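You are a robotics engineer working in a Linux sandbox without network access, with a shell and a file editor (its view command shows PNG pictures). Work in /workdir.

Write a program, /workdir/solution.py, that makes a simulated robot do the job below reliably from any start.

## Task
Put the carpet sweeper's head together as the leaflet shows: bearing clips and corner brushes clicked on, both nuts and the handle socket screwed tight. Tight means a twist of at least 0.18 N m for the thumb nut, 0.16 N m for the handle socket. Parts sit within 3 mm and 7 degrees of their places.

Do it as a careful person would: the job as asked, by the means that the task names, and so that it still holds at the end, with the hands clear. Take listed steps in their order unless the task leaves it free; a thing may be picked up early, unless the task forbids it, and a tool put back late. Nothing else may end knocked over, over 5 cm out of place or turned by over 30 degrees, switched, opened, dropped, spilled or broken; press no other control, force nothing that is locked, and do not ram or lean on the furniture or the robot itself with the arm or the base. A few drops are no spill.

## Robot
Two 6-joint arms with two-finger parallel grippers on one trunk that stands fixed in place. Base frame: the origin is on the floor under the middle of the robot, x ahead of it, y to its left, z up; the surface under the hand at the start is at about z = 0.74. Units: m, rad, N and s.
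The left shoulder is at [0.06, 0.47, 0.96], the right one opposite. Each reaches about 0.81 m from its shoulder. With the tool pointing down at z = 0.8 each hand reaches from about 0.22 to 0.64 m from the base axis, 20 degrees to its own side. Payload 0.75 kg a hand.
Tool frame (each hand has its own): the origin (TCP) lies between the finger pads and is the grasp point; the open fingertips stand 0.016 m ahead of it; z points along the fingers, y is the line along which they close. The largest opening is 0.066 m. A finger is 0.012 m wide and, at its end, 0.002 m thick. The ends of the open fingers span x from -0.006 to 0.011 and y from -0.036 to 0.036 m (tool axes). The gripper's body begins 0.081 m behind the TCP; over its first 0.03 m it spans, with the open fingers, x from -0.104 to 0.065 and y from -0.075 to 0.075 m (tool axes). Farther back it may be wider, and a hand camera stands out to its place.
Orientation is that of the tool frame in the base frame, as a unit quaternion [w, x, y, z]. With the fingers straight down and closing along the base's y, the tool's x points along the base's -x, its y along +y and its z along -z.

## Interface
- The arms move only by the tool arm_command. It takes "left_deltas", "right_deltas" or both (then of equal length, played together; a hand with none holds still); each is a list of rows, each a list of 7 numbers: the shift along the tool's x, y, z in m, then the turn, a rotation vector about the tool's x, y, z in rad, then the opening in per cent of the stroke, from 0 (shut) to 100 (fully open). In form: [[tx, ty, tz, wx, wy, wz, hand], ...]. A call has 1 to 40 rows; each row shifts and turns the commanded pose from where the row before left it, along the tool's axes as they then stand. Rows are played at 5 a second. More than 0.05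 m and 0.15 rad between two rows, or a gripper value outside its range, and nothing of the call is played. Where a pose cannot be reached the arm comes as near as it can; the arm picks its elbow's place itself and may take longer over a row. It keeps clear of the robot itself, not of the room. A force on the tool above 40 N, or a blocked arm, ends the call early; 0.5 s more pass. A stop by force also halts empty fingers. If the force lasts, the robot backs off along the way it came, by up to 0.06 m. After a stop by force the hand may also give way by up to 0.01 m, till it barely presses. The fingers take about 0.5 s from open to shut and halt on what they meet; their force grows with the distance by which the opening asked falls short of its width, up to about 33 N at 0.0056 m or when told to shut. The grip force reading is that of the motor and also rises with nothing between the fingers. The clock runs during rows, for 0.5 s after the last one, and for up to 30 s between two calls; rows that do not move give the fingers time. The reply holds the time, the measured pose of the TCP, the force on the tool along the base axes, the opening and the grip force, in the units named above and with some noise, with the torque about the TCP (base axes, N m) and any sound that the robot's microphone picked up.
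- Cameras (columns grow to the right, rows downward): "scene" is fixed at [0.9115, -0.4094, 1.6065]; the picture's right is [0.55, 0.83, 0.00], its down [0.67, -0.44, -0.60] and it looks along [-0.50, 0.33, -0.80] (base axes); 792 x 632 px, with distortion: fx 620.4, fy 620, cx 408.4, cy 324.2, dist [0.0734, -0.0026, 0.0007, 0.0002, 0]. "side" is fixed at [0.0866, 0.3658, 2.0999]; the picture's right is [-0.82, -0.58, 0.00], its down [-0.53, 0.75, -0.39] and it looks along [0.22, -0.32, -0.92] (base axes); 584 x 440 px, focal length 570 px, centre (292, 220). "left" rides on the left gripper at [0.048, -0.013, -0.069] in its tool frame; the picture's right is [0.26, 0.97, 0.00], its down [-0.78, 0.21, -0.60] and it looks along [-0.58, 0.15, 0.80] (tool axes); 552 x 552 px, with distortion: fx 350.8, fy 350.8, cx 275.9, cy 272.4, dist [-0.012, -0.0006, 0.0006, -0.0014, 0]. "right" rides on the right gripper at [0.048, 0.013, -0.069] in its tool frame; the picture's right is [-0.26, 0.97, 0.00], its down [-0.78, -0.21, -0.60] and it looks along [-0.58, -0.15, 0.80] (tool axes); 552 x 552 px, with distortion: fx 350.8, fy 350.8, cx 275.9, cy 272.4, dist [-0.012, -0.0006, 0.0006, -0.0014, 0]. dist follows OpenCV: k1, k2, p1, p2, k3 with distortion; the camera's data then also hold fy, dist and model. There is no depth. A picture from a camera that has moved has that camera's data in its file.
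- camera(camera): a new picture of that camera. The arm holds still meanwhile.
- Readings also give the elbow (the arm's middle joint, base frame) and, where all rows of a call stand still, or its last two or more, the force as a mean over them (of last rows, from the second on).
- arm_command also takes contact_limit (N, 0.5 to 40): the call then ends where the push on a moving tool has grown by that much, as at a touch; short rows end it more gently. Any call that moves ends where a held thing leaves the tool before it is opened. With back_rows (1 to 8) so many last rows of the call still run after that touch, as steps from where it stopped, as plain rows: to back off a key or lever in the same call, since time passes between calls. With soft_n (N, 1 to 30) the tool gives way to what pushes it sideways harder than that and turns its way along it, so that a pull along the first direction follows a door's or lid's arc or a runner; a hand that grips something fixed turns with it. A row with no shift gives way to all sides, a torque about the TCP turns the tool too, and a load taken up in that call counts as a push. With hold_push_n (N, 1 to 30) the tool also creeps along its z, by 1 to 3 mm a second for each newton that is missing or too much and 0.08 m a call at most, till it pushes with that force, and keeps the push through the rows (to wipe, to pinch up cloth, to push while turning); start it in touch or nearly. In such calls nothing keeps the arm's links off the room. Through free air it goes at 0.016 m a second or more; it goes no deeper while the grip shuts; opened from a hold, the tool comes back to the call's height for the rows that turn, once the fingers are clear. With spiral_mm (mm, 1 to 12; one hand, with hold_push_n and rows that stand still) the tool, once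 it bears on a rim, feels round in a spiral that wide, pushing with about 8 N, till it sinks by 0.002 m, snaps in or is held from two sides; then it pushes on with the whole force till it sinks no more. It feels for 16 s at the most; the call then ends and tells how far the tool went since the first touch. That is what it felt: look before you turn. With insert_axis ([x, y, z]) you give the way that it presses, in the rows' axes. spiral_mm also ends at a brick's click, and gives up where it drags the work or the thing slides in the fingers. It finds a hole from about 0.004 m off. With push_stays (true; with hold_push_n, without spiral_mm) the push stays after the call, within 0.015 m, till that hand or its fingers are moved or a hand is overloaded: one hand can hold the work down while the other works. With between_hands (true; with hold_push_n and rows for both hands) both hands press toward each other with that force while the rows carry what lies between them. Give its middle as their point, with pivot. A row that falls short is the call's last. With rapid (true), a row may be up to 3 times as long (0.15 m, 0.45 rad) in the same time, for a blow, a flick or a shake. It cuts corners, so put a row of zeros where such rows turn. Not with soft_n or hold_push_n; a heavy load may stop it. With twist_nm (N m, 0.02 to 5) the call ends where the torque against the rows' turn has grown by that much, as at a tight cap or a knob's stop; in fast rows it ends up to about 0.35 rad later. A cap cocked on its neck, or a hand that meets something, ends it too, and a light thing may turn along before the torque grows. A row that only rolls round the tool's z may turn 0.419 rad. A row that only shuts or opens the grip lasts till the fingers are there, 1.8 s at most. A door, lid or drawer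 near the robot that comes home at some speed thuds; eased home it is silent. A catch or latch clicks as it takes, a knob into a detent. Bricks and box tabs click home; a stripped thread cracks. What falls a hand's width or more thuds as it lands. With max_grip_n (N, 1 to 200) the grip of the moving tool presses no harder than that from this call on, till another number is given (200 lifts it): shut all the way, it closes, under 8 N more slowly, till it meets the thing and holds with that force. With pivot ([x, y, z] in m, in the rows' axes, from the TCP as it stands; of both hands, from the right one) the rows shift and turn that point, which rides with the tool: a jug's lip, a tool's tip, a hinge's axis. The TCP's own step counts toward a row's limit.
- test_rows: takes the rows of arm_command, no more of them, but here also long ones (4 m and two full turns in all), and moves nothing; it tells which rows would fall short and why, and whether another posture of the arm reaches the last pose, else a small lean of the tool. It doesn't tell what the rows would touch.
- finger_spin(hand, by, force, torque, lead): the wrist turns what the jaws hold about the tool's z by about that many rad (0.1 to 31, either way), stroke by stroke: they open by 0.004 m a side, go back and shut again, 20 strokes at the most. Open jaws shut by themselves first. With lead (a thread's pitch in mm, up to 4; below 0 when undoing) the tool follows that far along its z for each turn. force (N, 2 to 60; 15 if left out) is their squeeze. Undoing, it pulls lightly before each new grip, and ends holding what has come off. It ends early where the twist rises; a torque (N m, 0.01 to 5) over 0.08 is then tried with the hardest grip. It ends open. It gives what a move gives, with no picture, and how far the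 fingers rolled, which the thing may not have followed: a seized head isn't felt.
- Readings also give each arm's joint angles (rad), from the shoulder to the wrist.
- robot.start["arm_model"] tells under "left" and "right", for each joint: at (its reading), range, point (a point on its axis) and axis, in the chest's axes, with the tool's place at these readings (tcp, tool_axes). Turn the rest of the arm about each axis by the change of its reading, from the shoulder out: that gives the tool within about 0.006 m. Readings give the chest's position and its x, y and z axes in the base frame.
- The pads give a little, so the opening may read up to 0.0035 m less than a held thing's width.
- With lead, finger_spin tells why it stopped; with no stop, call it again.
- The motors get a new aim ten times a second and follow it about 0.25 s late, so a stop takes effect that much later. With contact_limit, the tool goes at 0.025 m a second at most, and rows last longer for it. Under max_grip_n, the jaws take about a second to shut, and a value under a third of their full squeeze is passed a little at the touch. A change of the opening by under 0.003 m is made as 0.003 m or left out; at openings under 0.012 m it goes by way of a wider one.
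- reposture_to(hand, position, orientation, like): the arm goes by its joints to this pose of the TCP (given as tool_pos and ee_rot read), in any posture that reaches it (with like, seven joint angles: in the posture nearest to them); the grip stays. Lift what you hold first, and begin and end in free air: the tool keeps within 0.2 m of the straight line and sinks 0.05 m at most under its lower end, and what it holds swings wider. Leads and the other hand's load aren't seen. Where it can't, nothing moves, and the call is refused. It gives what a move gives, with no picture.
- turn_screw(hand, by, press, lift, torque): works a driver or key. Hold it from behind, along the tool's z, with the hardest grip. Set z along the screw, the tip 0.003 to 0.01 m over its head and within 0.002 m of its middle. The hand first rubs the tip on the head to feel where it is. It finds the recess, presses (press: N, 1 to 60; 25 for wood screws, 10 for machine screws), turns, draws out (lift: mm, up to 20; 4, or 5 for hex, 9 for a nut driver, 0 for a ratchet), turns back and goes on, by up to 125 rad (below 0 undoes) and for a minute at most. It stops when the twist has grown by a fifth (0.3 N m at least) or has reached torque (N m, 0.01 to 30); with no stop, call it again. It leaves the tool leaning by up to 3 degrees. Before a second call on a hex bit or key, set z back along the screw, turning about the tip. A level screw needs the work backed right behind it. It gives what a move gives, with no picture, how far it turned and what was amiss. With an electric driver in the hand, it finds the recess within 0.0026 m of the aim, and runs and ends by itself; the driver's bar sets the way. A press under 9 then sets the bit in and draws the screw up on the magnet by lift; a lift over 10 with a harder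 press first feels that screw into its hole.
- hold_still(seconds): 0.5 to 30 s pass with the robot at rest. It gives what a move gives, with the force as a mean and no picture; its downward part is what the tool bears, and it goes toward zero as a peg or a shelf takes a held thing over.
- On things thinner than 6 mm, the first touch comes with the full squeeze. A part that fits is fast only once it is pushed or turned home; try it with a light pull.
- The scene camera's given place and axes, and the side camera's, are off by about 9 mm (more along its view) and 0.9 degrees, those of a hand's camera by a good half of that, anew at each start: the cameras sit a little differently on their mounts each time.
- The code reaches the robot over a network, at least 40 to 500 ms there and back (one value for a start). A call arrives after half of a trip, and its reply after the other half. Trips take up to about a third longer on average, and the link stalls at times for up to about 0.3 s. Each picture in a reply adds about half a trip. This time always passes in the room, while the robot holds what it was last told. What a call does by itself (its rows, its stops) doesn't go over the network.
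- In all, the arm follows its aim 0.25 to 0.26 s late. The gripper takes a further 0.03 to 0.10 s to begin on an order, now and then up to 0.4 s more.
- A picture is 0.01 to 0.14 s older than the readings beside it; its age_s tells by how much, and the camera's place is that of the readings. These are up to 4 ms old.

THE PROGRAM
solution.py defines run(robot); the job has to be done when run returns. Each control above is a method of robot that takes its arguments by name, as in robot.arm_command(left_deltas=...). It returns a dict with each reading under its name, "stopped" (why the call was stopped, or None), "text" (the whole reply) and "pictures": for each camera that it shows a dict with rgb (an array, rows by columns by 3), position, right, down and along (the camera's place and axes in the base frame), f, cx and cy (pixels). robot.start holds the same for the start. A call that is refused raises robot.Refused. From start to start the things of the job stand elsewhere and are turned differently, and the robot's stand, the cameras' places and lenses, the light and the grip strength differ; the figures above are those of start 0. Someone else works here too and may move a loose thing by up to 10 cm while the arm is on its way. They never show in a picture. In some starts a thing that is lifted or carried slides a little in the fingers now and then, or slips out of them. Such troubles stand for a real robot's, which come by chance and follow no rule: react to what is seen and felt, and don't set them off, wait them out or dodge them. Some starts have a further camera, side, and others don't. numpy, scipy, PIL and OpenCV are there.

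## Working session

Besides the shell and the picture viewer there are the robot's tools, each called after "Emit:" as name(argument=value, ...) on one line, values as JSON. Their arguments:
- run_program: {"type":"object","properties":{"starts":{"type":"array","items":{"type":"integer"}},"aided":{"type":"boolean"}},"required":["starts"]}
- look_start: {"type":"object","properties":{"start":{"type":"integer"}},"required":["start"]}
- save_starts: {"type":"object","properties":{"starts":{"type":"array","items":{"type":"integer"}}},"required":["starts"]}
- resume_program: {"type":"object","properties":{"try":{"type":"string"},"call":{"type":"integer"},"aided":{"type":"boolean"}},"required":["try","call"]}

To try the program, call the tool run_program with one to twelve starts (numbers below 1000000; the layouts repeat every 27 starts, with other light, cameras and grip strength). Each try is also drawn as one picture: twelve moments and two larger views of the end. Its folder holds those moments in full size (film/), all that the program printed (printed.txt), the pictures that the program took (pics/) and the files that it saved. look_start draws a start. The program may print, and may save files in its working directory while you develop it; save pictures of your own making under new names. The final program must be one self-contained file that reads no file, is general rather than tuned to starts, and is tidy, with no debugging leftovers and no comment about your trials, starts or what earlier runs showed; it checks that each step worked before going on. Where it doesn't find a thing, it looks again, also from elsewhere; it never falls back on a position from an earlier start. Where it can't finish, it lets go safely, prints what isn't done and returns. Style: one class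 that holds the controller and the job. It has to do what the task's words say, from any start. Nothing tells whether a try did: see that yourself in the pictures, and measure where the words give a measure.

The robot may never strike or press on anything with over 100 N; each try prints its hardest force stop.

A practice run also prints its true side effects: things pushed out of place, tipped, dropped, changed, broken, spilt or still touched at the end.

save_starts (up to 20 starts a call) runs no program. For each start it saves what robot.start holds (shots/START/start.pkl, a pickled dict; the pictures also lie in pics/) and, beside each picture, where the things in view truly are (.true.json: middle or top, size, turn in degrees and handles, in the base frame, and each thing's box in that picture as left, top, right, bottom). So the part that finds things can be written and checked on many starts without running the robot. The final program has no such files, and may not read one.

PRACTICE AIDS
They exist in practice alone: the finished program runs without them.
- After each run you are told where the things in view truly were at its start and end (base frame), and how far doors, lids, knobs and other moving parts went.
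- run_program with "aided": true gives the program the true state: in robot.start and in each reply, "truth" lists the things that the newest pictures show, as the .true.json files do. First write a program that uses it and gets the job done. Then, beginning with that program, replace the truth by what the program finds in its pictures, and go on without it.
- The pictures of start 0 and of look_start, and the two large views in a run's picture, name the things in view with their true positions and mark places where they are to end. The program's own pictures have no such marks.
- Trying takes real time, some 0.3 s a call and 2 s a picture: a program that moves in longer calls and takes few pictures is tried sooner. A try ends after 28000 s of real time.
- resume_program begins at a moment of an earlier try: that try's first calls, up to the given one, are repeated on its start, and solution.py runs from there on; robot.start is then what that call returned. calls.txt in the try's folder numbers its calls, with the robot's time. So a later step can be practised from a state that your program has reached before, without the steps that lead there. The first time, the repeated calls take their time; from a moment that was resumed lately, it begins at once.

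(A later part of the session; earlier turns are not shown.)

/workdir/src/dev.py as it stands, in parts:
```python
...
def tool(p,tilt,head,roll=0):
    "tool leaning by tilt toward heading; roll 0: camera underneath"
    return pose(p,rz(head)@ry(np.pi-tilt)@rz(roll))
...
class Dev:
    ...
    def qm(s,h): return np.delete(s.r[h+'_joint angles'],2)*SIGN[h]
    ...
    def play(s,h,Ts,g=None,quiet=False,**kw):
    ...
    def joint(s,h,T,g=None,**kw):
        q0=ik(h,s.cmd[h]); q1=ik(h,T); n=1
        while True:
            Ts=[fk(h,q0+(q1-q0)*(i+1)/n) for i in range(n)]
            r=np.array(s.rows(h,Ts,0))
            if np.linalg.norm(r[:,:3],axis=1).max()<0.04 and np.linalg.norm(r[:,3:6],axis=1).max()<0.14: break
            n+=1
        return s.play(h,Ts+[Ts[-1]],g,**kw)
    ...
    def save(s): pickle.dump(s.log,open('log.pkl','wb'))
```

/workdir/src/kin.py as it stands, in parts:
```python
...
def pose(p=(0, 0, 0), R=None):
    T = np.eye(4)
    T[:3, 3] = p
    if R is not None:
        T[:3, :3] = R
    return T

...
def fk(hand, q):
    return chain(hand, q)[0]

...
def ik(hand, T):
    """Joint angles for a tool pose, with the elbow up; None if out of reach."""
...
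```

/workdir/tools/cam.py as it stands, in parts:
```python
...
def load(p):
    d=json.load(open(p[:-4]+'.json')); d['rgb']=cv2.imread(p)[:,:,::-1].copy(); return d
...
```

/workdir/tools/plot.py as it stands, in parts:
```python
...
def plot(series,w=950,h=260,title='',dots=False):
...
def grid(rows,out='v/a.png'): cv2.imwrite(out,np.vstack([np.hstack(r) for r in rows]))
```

View /workdir/v/a.png

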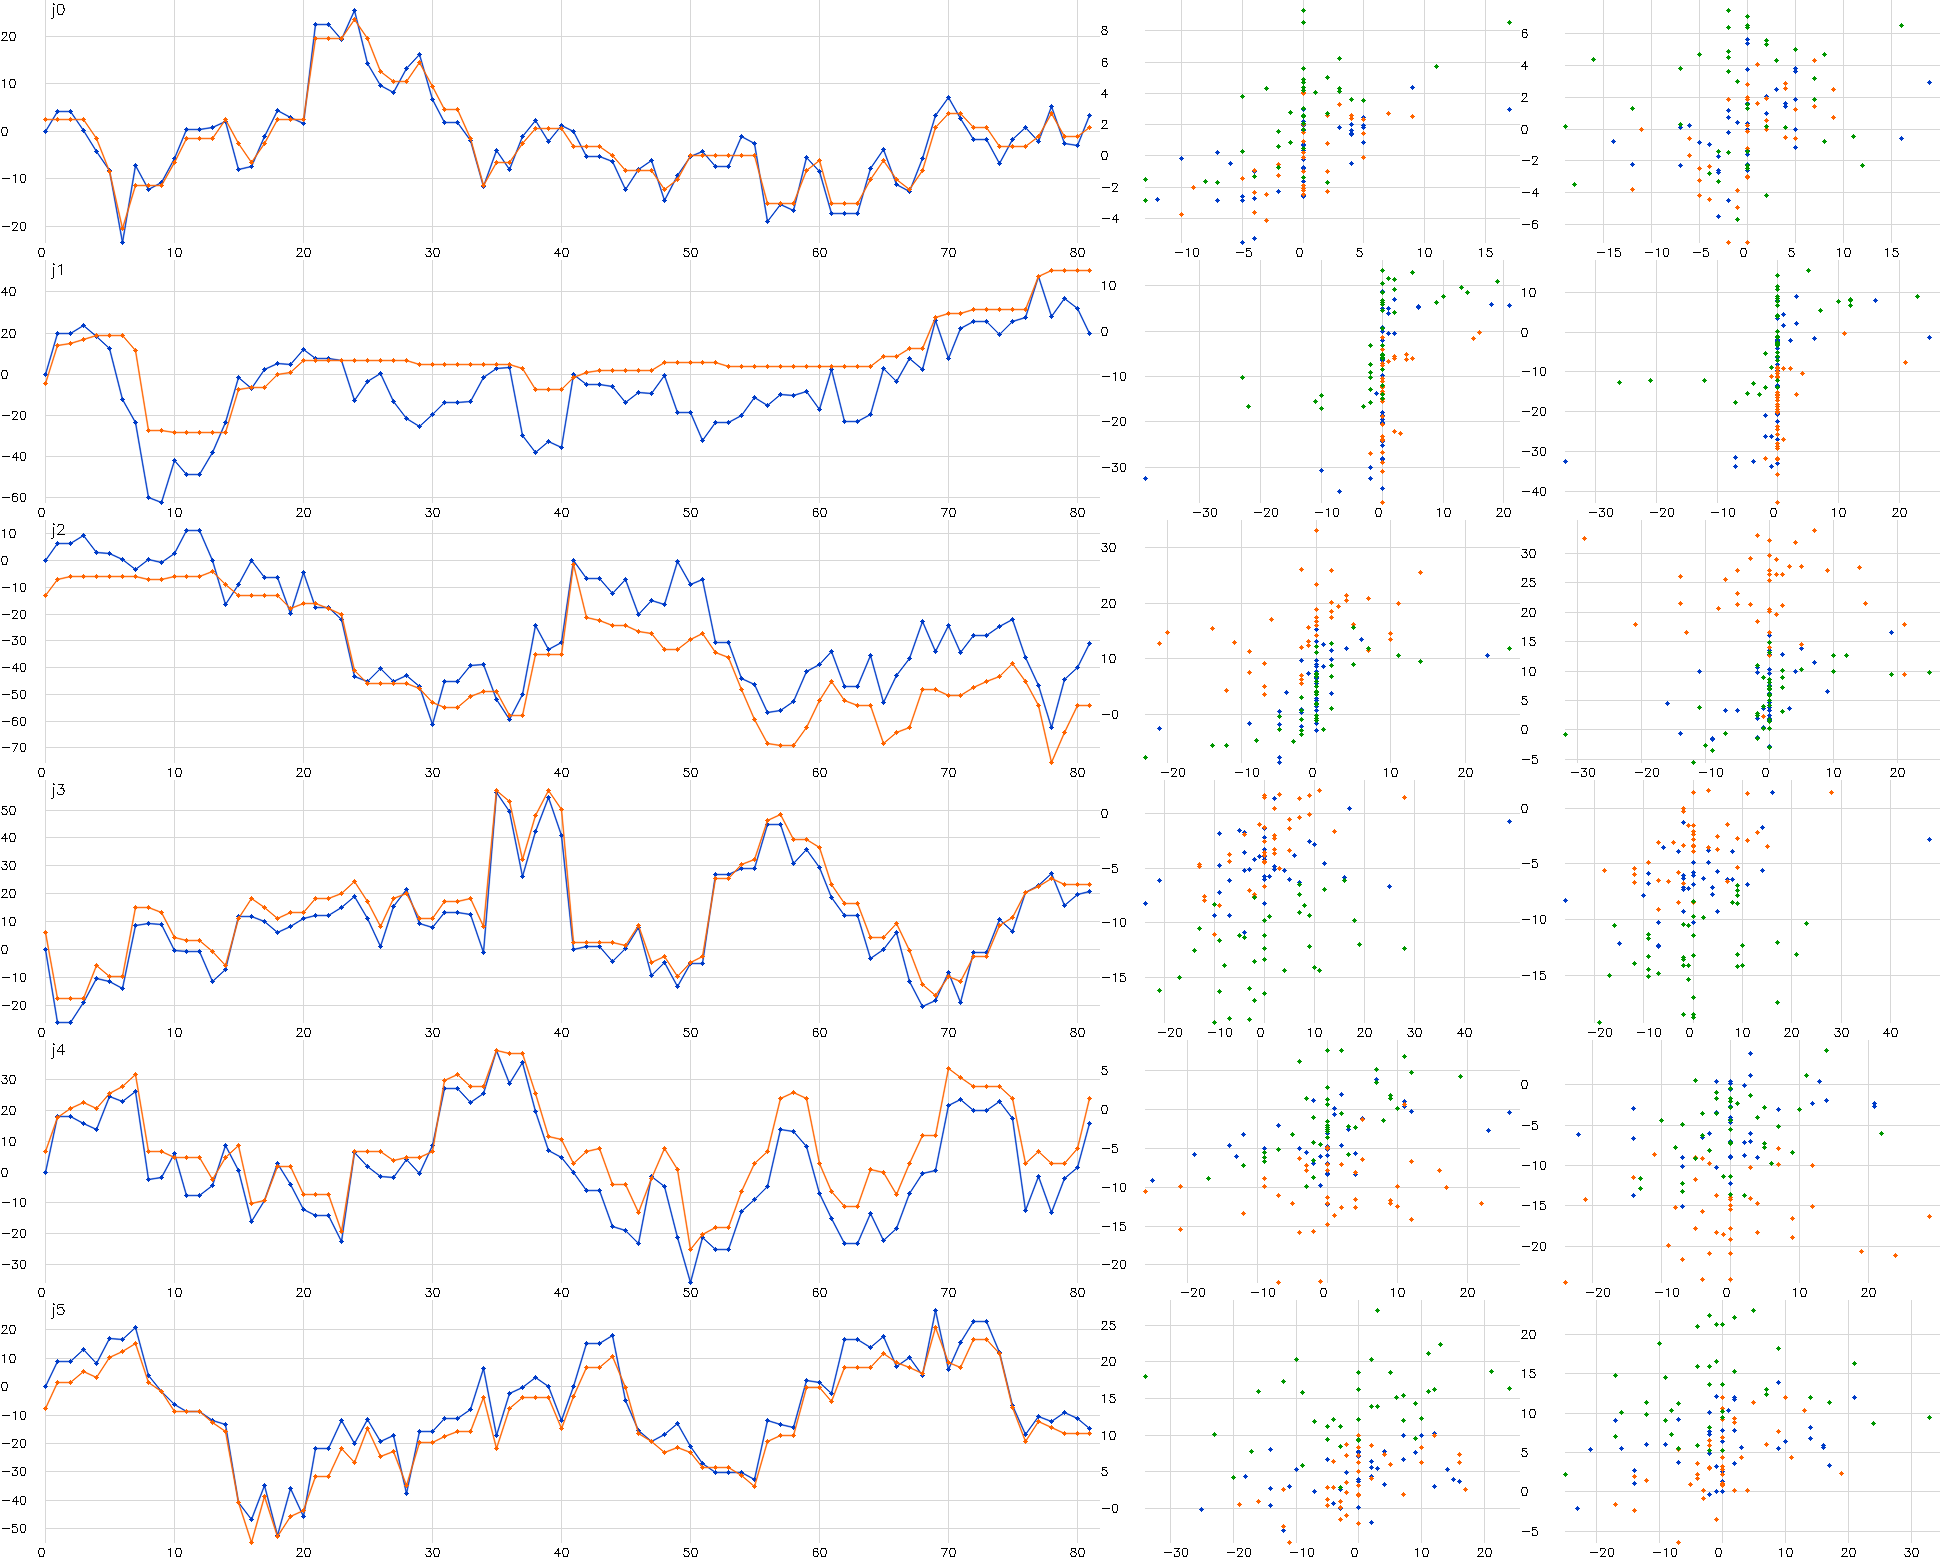

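```bash
cd /workdir; cat > /tmp/f.py <<'E'
import sys,pickle; sys.path.insert(0,'/workdir/src'); sys.path.insert(0,'/workdir/tools')
from dev import *
from plot import *
from vision import gap,step_of
from scipy.optimize import least_squares
np.set_printoptions(precision=1,linewidth=200)
for c,run in enumerate(('runs/010_start3','runs/010_start4')):
    st=pickle.load(open(f'shots/{run[-1]}/start.pkl','rb')); print(st['right_tool_pos'],st['right_ee_rot'],st['right_joint angles'])
    L=[e for e in pickle.load(open(run+'/log.pkl','rb')) if e['kind']=='move'][-123:]
    qc=np.array([ik('right',e['cmd']) for e in L]); qm=np.array([np.delete(e['r']['right_joint angles'],2) for e in L])
    pm=np.array([e['r']['right_tool_pos'] for e in L]); pf=np.array([fk('right',q)[:3,3] for q in qm])
    print('pos-fk',(pm-pf).mean(0)*1e3,(pm-pf).std(0)*1e4)
    print(sorted(set(qm[:41,3])))
    if c==0:
        for i in range(0,41): print(i,(qc[i]-qc[max(i-1,0)])*1e3,(qm[i]-qm[max(i-1,0)])*1e3,(qc[i]-qm[i])*1e3,L[i]['r']['right_force'],L[i]['r']['right_moment'])
E
python3 /tmp/f.py
```

```text
[0.3086, -0.1737, 1.0772] [-0.003, -0.001, 1.0, -0.003] [0.873, 0.101, 0.0, 1.388, 0.0, 1.663, 0.871]
pos-fk [-0.3 -0.2  0.4] [2.9 2.7 3.8]
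[np.float64(-0.087), np.float64(-0.079), np.float64(-0.075), np.float64(-0.07), np.float64(-0.066), np.float64(-0.065), np.float64(-0.063), np.float64(-0.061), np.float64(-0.058), np.float64(-0.056), np.float64(-0.054), np.float64(-0.052), np.float64(-0.051), np.float64(-0.049), np.float64(-0.045), np.float64(-0.037), np.float64(-0.021), np.float64(-0.019), np.float64(-0.016), np.float64(-0.012)]
0 [0. 0. 0. 0. 0. 0.] [0. 0. 0. 0. 0. 0.] [-2.5  4.3 13.  -6.2 -6.7  7.7] [-1.2, -0.6, 2.1] [-0.03, 0.07, 0.03]
1 [  4.1  19.7   6.6 -26.1  18.1   8.9] [  0.  18.   6. -24.  11.   9.] [ 1.6  6.  13.6 -8.3  0.4  7.6] [1.2, 0.6, 2.2] [0.21, -0.17, 0.07]
2 [0. 0. 0. 0. 0. 0.] [0. 1. 1. 0. 3. 0.] [ 1.6  5.  12.6 -8.3 -2.6  7.6] [-1.2, -0.4, 1.7] [0.23, -0.16, -0.03]
3 [-3.8  4.   2.7  6.9 -2.4  4.1] [0. 2. 0. 0. 2. 4.] [-2.2  7.  15.2 -1.4 -7.   7.8] [0.9, 1.0, 3.5] [-0.01, 0.0, 0.03]
4 [-4.5 -5.5 -6.2  8.9 -2.  -4.9] [-4.  2.  0. 12. -2. -2.] [-2.7 -0.5  9.  -4.6 -7.   4.9] [-2.2, -0.6, 0.3] [-0.1, 0.03, -0.01]
5 [-4.1 -5.8 -0.4 -1.2 10.9  8.8] [-7.  0.  0. -4.  5.  7.] [ 0.2 -6.3  8.6 -1.8 -1.1  6.7] [2.2, 1.3, -0.3] [0.18, -0.1, 0.03]
6 [-15.  -24.5  -2.1  -2.5  -1.6  -0.4] [-12.   0.   0.   0.   2.   2.] [ -2.8 -30.9   6.5  -4.3  -4.7   4.3] [4.1, 3.3, -2.7] [0.0, 0.06, -0.01]
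7 [ 16.2 -11.5  -3.9  22.5   3.    4.1] [ 9. -7.  0. 25.  4.  3.] [  4.4 -35.4   2.6  -6.7  -5.6   5.5] [0.7, 0.1, -5.4] [0.06, -0.19, 0.06]
8 [ -5.1 -36.    3.8   0.9 -28.5 -16.8] [  0. -39.  -1.   0. -25. -14.] [ -0.7 -32.4   7.5  -5.8  -9.1   2.7] [4.4, 4.1, -2.4] [-0.09, 0.23, -0.04]
9 [ 1.4 -2.4 -1.1 -0.5  0.7 -5.7] [ 0.  0.  0. -2.  0. -3.] [  0.7 -34.8   6.4  -4.3  -8.4   0. ] [5.1, 3.4, -3.8] [-0.04, 0.16, -0.08]
10 [ 5.2 20.   3.3 -9.5  7.6 -4.8] [ 5. -1.  1. -9. -2. -7.] [  0.9 -13.8   8.7  -4.8   1.2   2.3] [5.0, 2.8, 0.3] [0.15, -0.04, 0.01]
11 [  6.1  -6.6   8.7  -0.1 -13.4  -2.2] [ 5.  0.  0. -1.  0.  0.] [  2.  -20.3  17.4  -3.9 -12.2   0.1] [6.5, 4.5, 0.8] [-0.05, 0.14, -0.04]
12 [0. 0. 0. 0. 0. 0.] [0. 0. 0. 0. 0. 0.] [  2.  -20.3  17.4  -3.9 -12.2   0.1] [4.2, 3.1, 0.5] [-0.03, 0.12, 0.01]
13 [  0.2  10.6 -11.5 -11.    3.1  -3.4] [ 0.  0.  2. -4. -7. -4.] [  2.2  -9.8   3.9 -10.9  -2.1   0.7] [0.8, 0.3, -0.5] [-0.03, 0.16, -0.06]
14 [  1.3  14.8 -16.5   4.3  12.9  -1.2] [ 4.  0. -5. -5.  7. -3.] [-0.5  5.1 -7.6 -1.6  3.8  2.5] [-9.3, -7.4, -1.8] [0.16, -0.1, -0.02]
15 [-10.   21.5   7.6  19.   -8.2 -27.7] [ -5.  21.  -4.  17.   4. -25.] [-5.5  5.6  4.   0.4 -8.4 -0.1] [-8.2, -5.1, 0.3] [0.0, -0.11, 0.01]
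16 [  0.5  -5.1   9.1   0.2 -16.4  -5.8] [ -4.   1.   0.   7. -19. -14.] [-1.  -0.5 13.1 -6.4 -5.7  8. ] [2.8, 2.8, 3.1] [-0.22, 0.17, -0.03]
17 [ 6.4  9.2 -6.4 -1.8  6.9 11.7] [ 4.  0.  0. -3.  1. 16.] [ 1.4  8.7  6.7 -5.2  0.1  3.7] [-4.5, -2.3, 1.0] [0.18, -0.22, 0.01]
18 [  5.4   2.7  -0.   -4.1  11.9 -17.3] [  5.   6.   0.  -4.  11. -14.] [ 1.8  5.4  6.7 -5.3  1.1  0.5] [-4.3, -2.8, 1.2] [0.18, -0.17, 0.0]
19 [ -1.5  -0.4 -13.3   2.4  -6.9  16.5] [ 0.  1. -5.  2.  0.  7.] [ 0.4  4.  -1.7 -4.8 -5.9  9.9] [-6.6, -4.0, 0.9] [-0.19, 0.17, 0.0]
20 [-1.2  7.3 15.1  2.6 -8.1 -9.8] [ 0.  6.  2.  0. -9.  2.] [-0.8  5.3 11.5 -2.3 -5.  -1.9] [1.8, 1.2, 4.3] [-0.13, 0.26, -0.02]
21 [ 20.8  -4.5 -13.1   1.2  -2.   23.9] [17.  0.  0.  5.  0. 12.] [ 3.   0.9 -1.6 -6.  -7.  10. ] [-8.9, -6.7, -0.9] [-0.02, -0.03, 0.03]
22 [0. 0. 0. 0. 0. 0.] [ 0.  0. -2.  0.  0.  0.] [ 3.   0.9  0.4 -6.  -7.  10. ] [-6.9, -5.4, -0.2] [0.01, -0.03, 0.06]
23 [-3.2 -1.  -4.5  2.9 -8.2  9.9] [  0.   0.  -2.   2. -12.  10.] [-0.2 -0.1 -2.1 -5.1 -3.2  9.9] [-3.3, -2.9, 0.3] [-0.11, 0.21, -0.03]
24 [  6.2 -19.3 -21.3   3.9  28.8  -8.2] [  4.   0. -21.   4.  26.  -5.] [  2.  -19.4  -2.5  -5.2  -0.3   6.7] [-3.9, -3.6, -3.7] [0.15, -0.19, -0.02]
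25 [-11.3   9.   -1.9  -7.9  -4.4   8.3] [-4.  0. -5. -7.  0. 12.] [ -5.3 -10.4   0.6  -6.1  -4.8   3. ] [-4.8, -3.5, -2.5] [0.09, -0.02, 0.02]
26 [ -4.6   3.9   5.  -10.1  -3.5  -7.8] [ -7.   0.   0.  -9.   0. -10.] [-2.9 -6.5  5.7 -7.3 -8.3  5.3] [-2.0, -1.5, -0.4] [0.01, 0.07, -0.03]
27 [ -1.4 -13.5  -4.9  14.4  -0.3   2.4] [-2.  0.  0. 10. -3.  2.] [ -2.3 -20.1   0.8  -2.8  -5.6   5.6] [2.2, 1.3, -1.8] [-0.14, 0.03, 0.02]
28 [  4.9  -8.1   2.2   6.2   5.9 -20.6] [  0.   0.   0.   2.   1. -12.] [  2.6 -28.2   3.    1.4  -0.6  -3. ] [1.8, 0.9, -3.0] [0.1, -0.22, 0.0]
29 [  3.   -3.9  -4.1 -12.2  -4.5  21.9] [ 4. -2. -2. -9.  0. 15.] [  1.6 -30.    0.9  -1.9  -5.1   3.9] [0.7, 0.0, -4.9] [0.04, -0.02, -0.02]
30 [ -9.5   5.7 -14.3  -1.4   9.1  -0. ] [-5.  0. -5.  0.  2.  0.] [ -2.8 -24.3  -8.4  -3.3   1.9   3.9] [-2.2, -0.9, -4.2] [-0.01, -0.1, -0.01]
31 [-4.8  5.7 16.2  5.4 18.4  4.5] [-5.  0. -2.  6. 23.  2.] [ -2.6 -18.6   9.8  -3.8  -2.7   6.4] [3.2, 2.5, -2.5] [0.16, -0.15, 0.04]
32 [0. 0. 0. 0. 0. 0.] [0. 0. 0. 0. 2. 2.] [ -2.6 -18.6   9.8  -3.8  -4.7   4.4] [2.6, 1.7, -1.3] [0.14, -0.23, 0.05]
33 [-3.8  0.6  6.1 -0.9 -4.4  3.4] [-6.  0.  4.  1. -4.  0.] [ -0.5 -18.   11.8  -5.8  -5.    7.8] [7.1, 6.3, 0.9] [-0.18, 0.17, -0.02]
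34 [ -9.7  12.    0.1 -13.6   3.   14.4] [-10.   0.   2. -10.   0.  12.] [-0.2 -6.1  9.9 -9.4 -2.  10.2] [2.6, 1.8, 0.7] [0.1, -0.05, 0.01]
35 [  7.7   4.1 -12.8  57.6  13.8 -23.8] [  5.   0.   0.  49.  12. -18.] [ 2.5 -2.  -2.8 -0.8 -0.3  4.4] [-6.5, -5.6, -1.3] [0.1, -0.19, -0.01]
36 [ -4.1   0.6  -7.8  -6.8 -10.5  14.9] [ 0.  0. -9. -4. -1. 14.] [-1.6 -1.4 -1.6 -3.5 -9.8  5.3] [-6.1, -4.7, 0.3] [-0.11, 0.22, -0.03]
37 [  7.  -33.    9.4 -23.6   6.8   2. ] [  4.  -2.   0. -21.   0.   4.] [  1.4 -32.4   7.7  -6.2  -3.    3.3] [9.5, 6.0, -2.7] [-0.01, 0.06, 0.01]
38 [  3.5  -8.3  25.8  16.3 -16.    3.8] [  3. -10.  23.  16. -13.   0.] [  1.8 -30.7  10.6  -5.9  -6.    7.1] [10.4, 8.1, -0.6] [-0.16, 0.14, -0.03]
39 [ -4.4   5.4  -9.   12.3 -12.6  -3.5] [  0.   0.   0.   9. -14.   0.] [ -2.6 -25.3   1.6  -2.6  -4.7   3.6] [3.0, 1.7, -1.7] [-0.18, 0.16, 0.01]
40 [  3.3  -2.9   2.6 -13.8  -2.4 -11.7] [  0.   0.   0.  -7.  -1. -11.] [  0.7 -28.2   4.2  -9.4  -6.1   2.9] [-0.1, -0.6, -3.2] [0.17, -0.12, -0.03]
[0.3134, -0.1648, 1.0394] [-0.002, -0.001, 1.0, -0.003] [0.878, 0.134, 0.0, 1.471, 0.0, 1.546, 0.874]
pos-fk [-0.3 -0.2  0.5] [3.  2.7 4.5]
[np.float64(-0.089), np.float64(-0.087), np.float64(-0.082), np.float64(-0.077), np.float64(-0.075), np.float64(-0.073), np.float64(-0.066), np.float64(-0.063), np.float64(-0.061), np.float64(-0.059), np.float64(-0.058), np.float64(-0.056), np.float64(-0.054), np.float64(-0.052), np.float64(-0.051), np.float64(-0.049), np.float64(-0.047), np.float64(-0.042), np.float64(-0.031), np.float64(-0.023), np.float64(-0.016), np.float64(-0.01), np.float64(-0.009)]
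```

```bash
cd /workdir; cat > solution.py <<'E'
import sys; sys.path.insert(0,'/workdir/src')
from dev import *
def run(robot):
    d=Dev(robot); h='right'
    d.joint(h,tool([0.47,-0.2,0.88],0.1,0),quiet=True); q0=ik(h,d.cmd[h]); q=q0.copy()
    st=np.array([.001,.003,.002,.0015,.0015,.0015])
    for k in [1]*22+[-1]*30+[1]*14:
        q=q+k*st; d.play(h,[fk(h,q)],quiet=True)
    for j in (0,3,4):
      for k in [1]*14+[-1]*14:
        q[j]+=k*st[j]; d.play(h,[fk(h,q)],quiet=True)
    for k in range(14):
        d.play(h,[pose([0,0,-.003])@d.cmd[h]],quiet=True)
    d.save()
E
```

```text
(no output)
```

Emit:
run_program(starts=[5,8], aided=true)

```text
start 5: the program ran to its end; ended at 158 s after 165 calls; force stops 0; side effects: none; picture: runs/011_start5/film.png
truly, at the start (base frame, m): brush roller middle [0.62, -0.335, 0.773], turned 0.0 degrees; sweeper wheel middle [0.529, -0.245, 0.773], turned 0.0 degrees; sweeper wheel middle [0.529, -0.303, 0.773], turned 0.0 degrees; fluff pan middle [0.309, 0.149, 0.769], turned -92.0 degrees; brush comb middle [0.415, 0.135, 0.771], turned -90.0 degrees; sweeper wheel middle [0.529, -0.361, 0.773], turned 0.0 degrees; sweeper wheel middle [0.529, -0.419, 0.773], turned 0.0 degrees; fluff pan middle [0.352, 0.315, 0.771], turned -90.0 degrees; brush comb middle [0.355, 0.135, 0.771], turned -90.0 degrees; sweeper hood middle [0.587, 0.321, 0.772], turned -174.0 degrees; handle yoke middle [0.415, -0.085, 0.775], turned 0.0 degrees; bearing clip middle [0.409, -0.209, 0.752], turned 33.0 degrees; corner brush middle [0.362, -0.227, 0.759], turned -111.0 degrees; thumb nut middle [0.424, 0.035, 0.755], turned -90.0 degrees; bearing clip middle [0.59, -0.216, 0.752], turned -69.0 degrees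; corner brush middle [0.336, -0.15, 0.759], turned -157.0 degrees
truly, at the end (base frame, m): brush roller middle [0.62, -0.335, 0.773], turned 0.0 degrees; sweeper wheel middle [0.529, -0.245, 0.773], turned 0.0 degrees; sweeper wheel middle [0.529, -0.303, 0.773], turned 0.0 degrees; fluff pan middle [0.309, 0.149, 0.769], turned -92.0 degrees; brush comb middle [0.415, 0.135, 0.771], turned -90.0 degrees; sweeper wheel middle [0.529, -0.361, 0.773], turned 0.0 degrees; sweeper wheel middle [0.529, -0.419, 0.773], turned 0.0 degrees; fluff pan middle [0.352, 0.315, 0.771], turned -90.0 degrees; brush comb middle [0.355, 0.135, 0.771], turned -90.0 degrees; sweeper hood middle [0.587, 0.321, 0.772], turned -174.0 degrees; handle yoke middle [0.415, -0.085, 0.775], turned 0.0 degrees; bearing clip middle [0.409, -0.209, 0.752], turned 33.0 degrees; corner brush middle [0.362, -0.227, 0.759], turned -111.0 degrees; thumb nut middle [0.424, 0.035, 0.755], turned -90.0 degrees; bearing clip middle [0.59, -0.216, 0.752], turned -69.0 degrees; corner brush middle [0.336, -0.15, 0.759], turned -157.0 degrees

start 8: the program ran to its end; ended at 130 s after 165 calls; force stops 0; side effects: none; picture: runs/011_start8/film.png
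truly, at the start (base frame, m): brush roller middle [0.62, -0.385, 0.773], turned 0.0 degrees; sweeper wheel middle [0.529, -0.295, 0.773], turned 0.0 degrees; sweeper wheel middle [0.529, -0.353, 0.773], turned 0.0 degrees; fluff pan middle [0.422, 0.265, 0.771], turned -90.0 degrees; brush comb middle [0.415, 0.085, 0.771], turned -90.0 degrees; sweeper wheel middle [0.529, -0.411, 0.773], turned 0.0 degrees; sweeper wheel middle [0.529, -0.469, 0.773], turned 0.0 degrees; fluff pan middle [0.362, 0.279, 0.771], turned 92.0 degrees; brush comb middle [0.355, 0.085, 0.771], turned -90.0 degrees; sweeper hood middle [0.57, 0.225, 0.772], turned -90.0 degrees; handle yoke middle [0.415, -0.135, 0.775], turned 0.0 degrees; bearing clip middle [0.463, -0.272, 0.752], turned 163.0 degrees; corner brush middle [0.348, -0.296, 0.759], turned -58.0 degrees; thumb nut middle [0.303, 0.245, 0.747], turned -55.0 degrees; bearing clip middle [0.571, -0.245, 0.752], turned 138.0 degrees; corner brush middle [0.442, -0.482, 0.759], turned 142.0 degrees
truly, at the end (base frame, m): brush roller middle [0.62, -0.385, 0.773], turned 0.0 degrees; sweeper wheel middle [0.529, -0.295, 0.773], turned 0.0 degrees; sweeper wheel middle [0.529, -0.353, 0.773], turned 0.0 degrees; fluff pan middle [0.422, 0.265, 0.771], turned -90.0 degrees; brush comb middle [0.415, 0.085, 0.771], turned -90.0 degrees; sweeper wheel middle [0.529, -0.411, 0.773], turned 0.0 degrees; sweeper wheel middle [0.529, -0.469, 0.773], turned 0.0 degrees; fluff pan middle [0.362, 0.279, 0.771], turned 92.0 degrees; brush comb middle [0.355, 0.085, 0.771], turned -90.0 degrees; sweeper hood middle [0.57, 0.225, 0.772], turned -90.0 degrees; handle yoke middle [0.415, -0.135, 0.775], turned 0.0 degrees; bearing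 clip middle [0.463, -0.272, 0.752], turned 163.0 degrees; corner brush middle [0.348, -0.296, 0.759], turned -58.0 degrees; thumb nut middle [0.303, 0.245, 0.747], turned -55.0 degrees; bearing clip middle [0.571, -0.245, 0.752], turned 138.0 degrees; corner brush middle [0.442, -0.482, 0.759], turned 142.0 degrees
```

```bash
cd /workdir; cat > /tmp/f.py <<'E'
import sys,pickle; sys.path.insert(0,'/workdir/src'); sys.path.insert(0,'/workdir/tools')
from dev import *
from plot import *
R=[[] for j in range(7)]
for c,run in enumerate(('runs/011_start5','runs/011_start8')):
    L=[e for e in pickle.load(open(run+'/log.pkl','rb')) if e['kind']=='move']
    qc=np.array([ik('right',e['cmd']) for e in L]); qm=np.array([np.delete(e['r']['right_joint angles'],2) for e in L])
    for j in range(6):
        R[j].append(plot([(qc-qc[0])[:-14,j]*1e3,(qm-qc[0])[:-14,j]*1e3],w=980,h=240,title=f'j{j}'))
    pm=np.array([np.array(e['r']['right_tool_pos'])-e['cmd'][:3,3] for e in L[-15:]])*1e3
    R[6].append(plot(list(pm.T),w=980,h=240))
grid(R)
E
python3 /tmp/f.py
```

```text
(no output)
```

View /workdir/v/a.png

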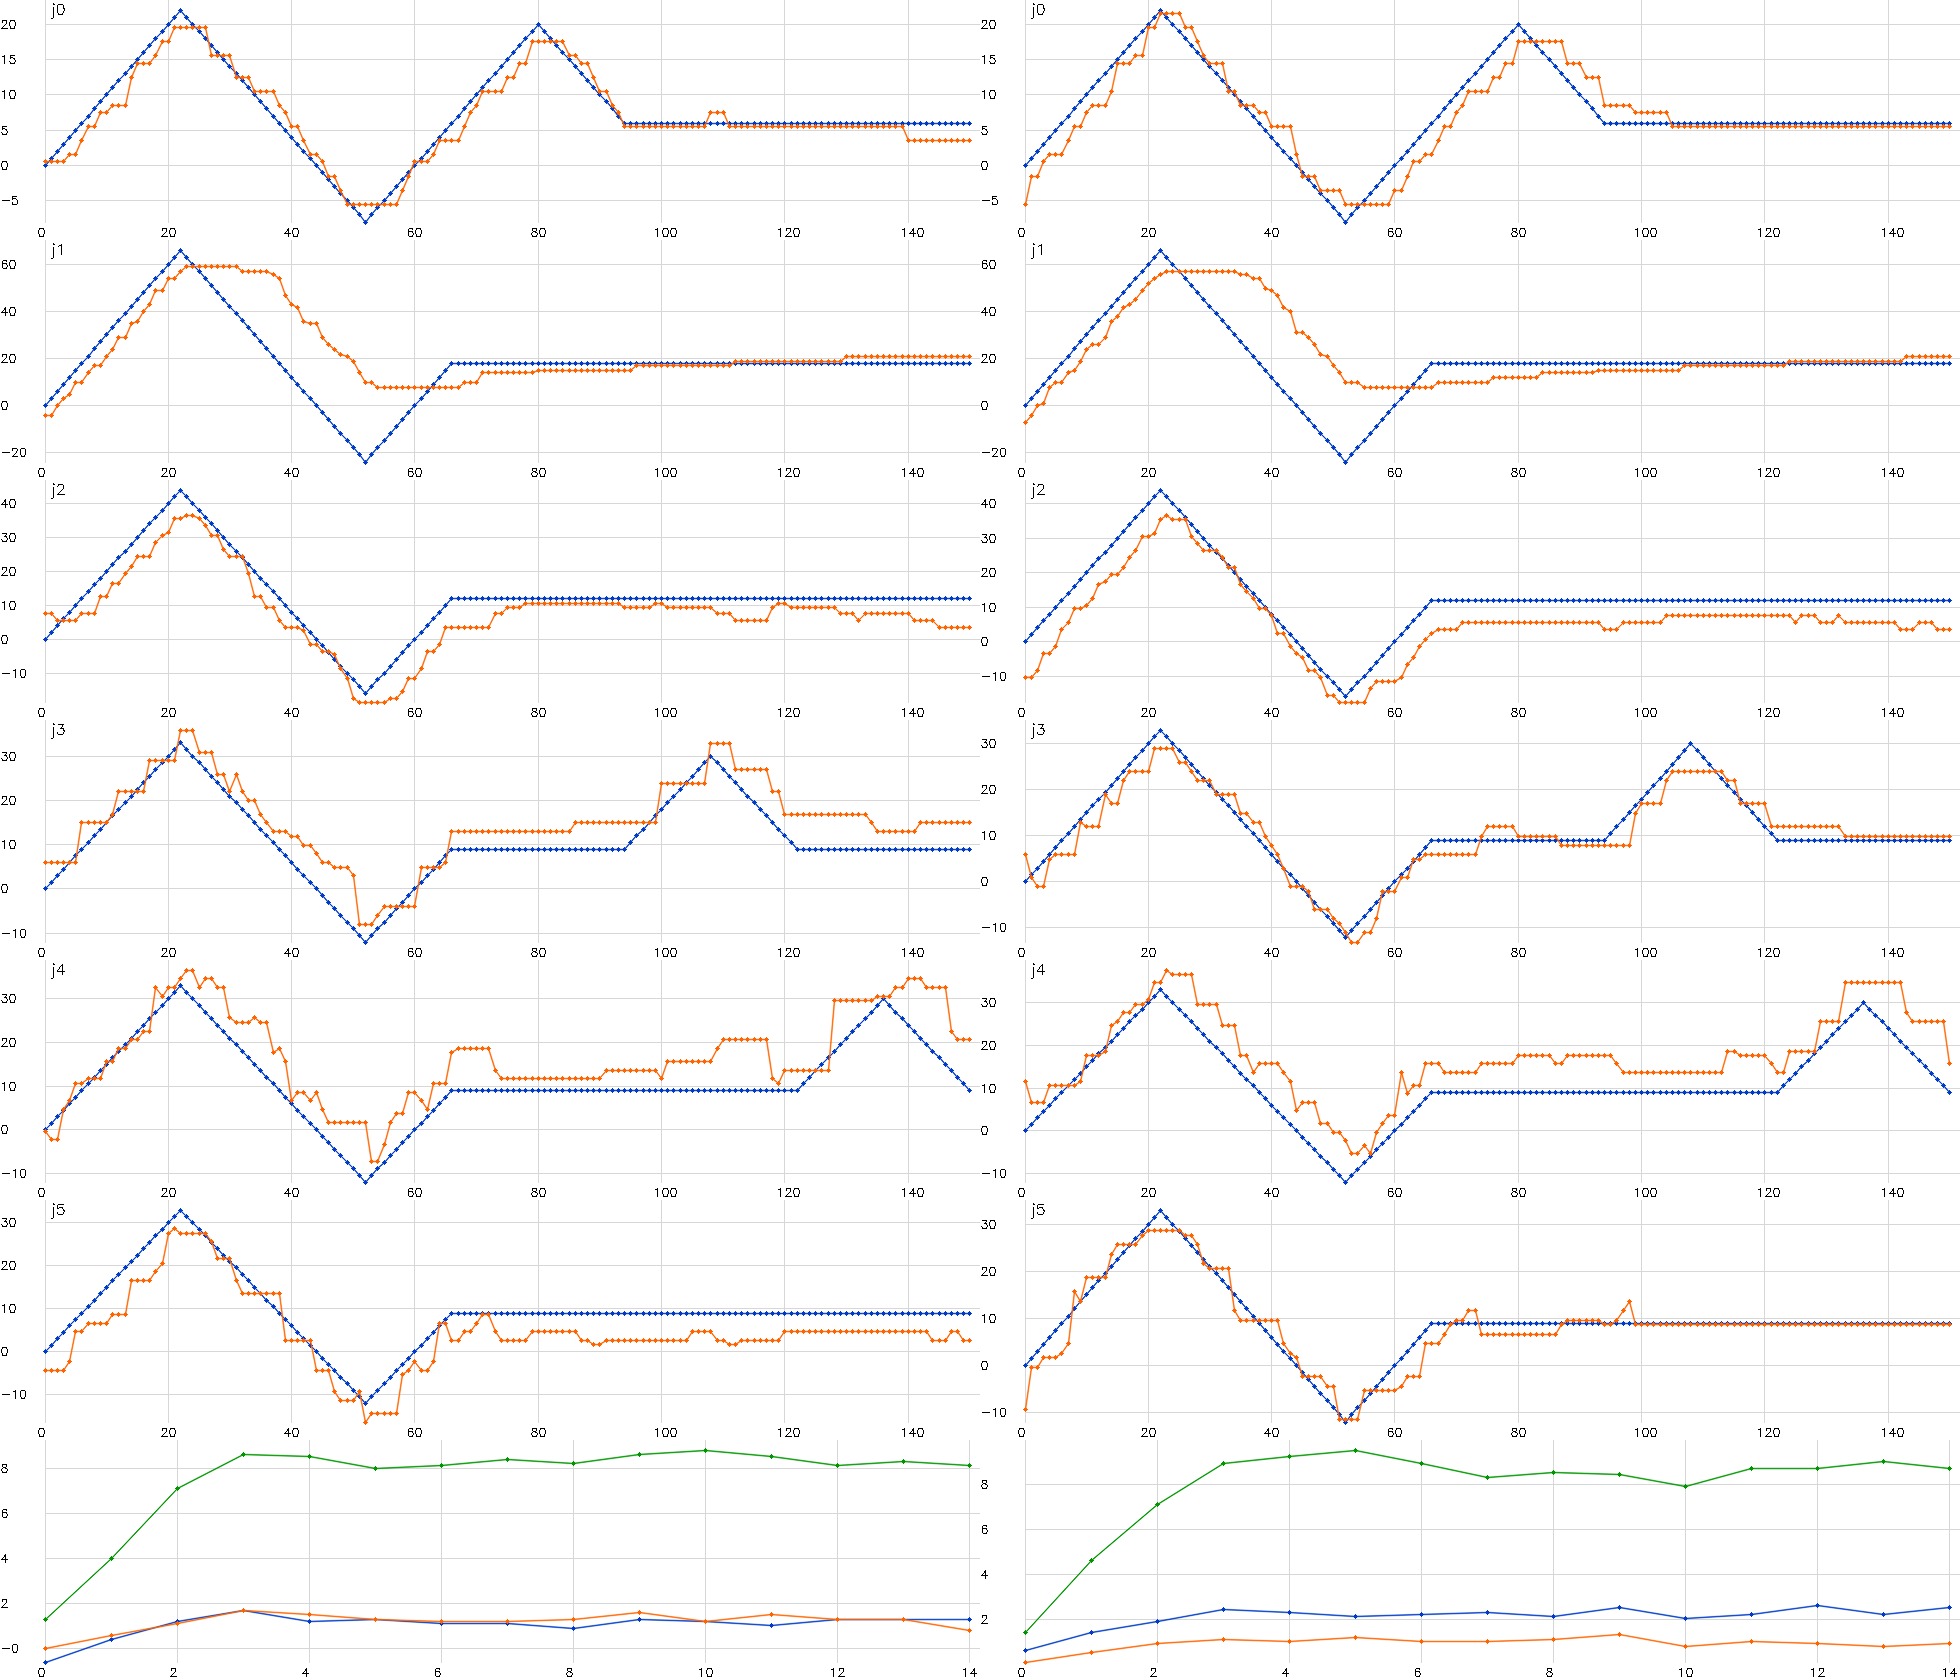

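```bash
cd /workdir; ls; wc -l src/*.py tools/*.py; ls runs
```

```text
pics
runs
shots
solution.py
src
start0
tools
v
   71 src/dev.py
   95 src/kin.py
  283 src/vision.py
   19 tools/ba0.py
    9 tools/cam.py
    4 tools/crop.py
   18 tools/draw.py
    5 tools/dump.py
   48 tools/fit0.py
   60 tools/fit1.py
   45 tools/models0.py
   10 tools/mos.py
   16 tools/ortho.py
   17 tools/plot.py
    6 tools/tri.py
   13 tools/zoom.py
  719 total
003_start0
004_start0
005_start3
006_start3
007_start3
008_start3
009_start3
010_start3
010_start4
011_start5
011_start8
```

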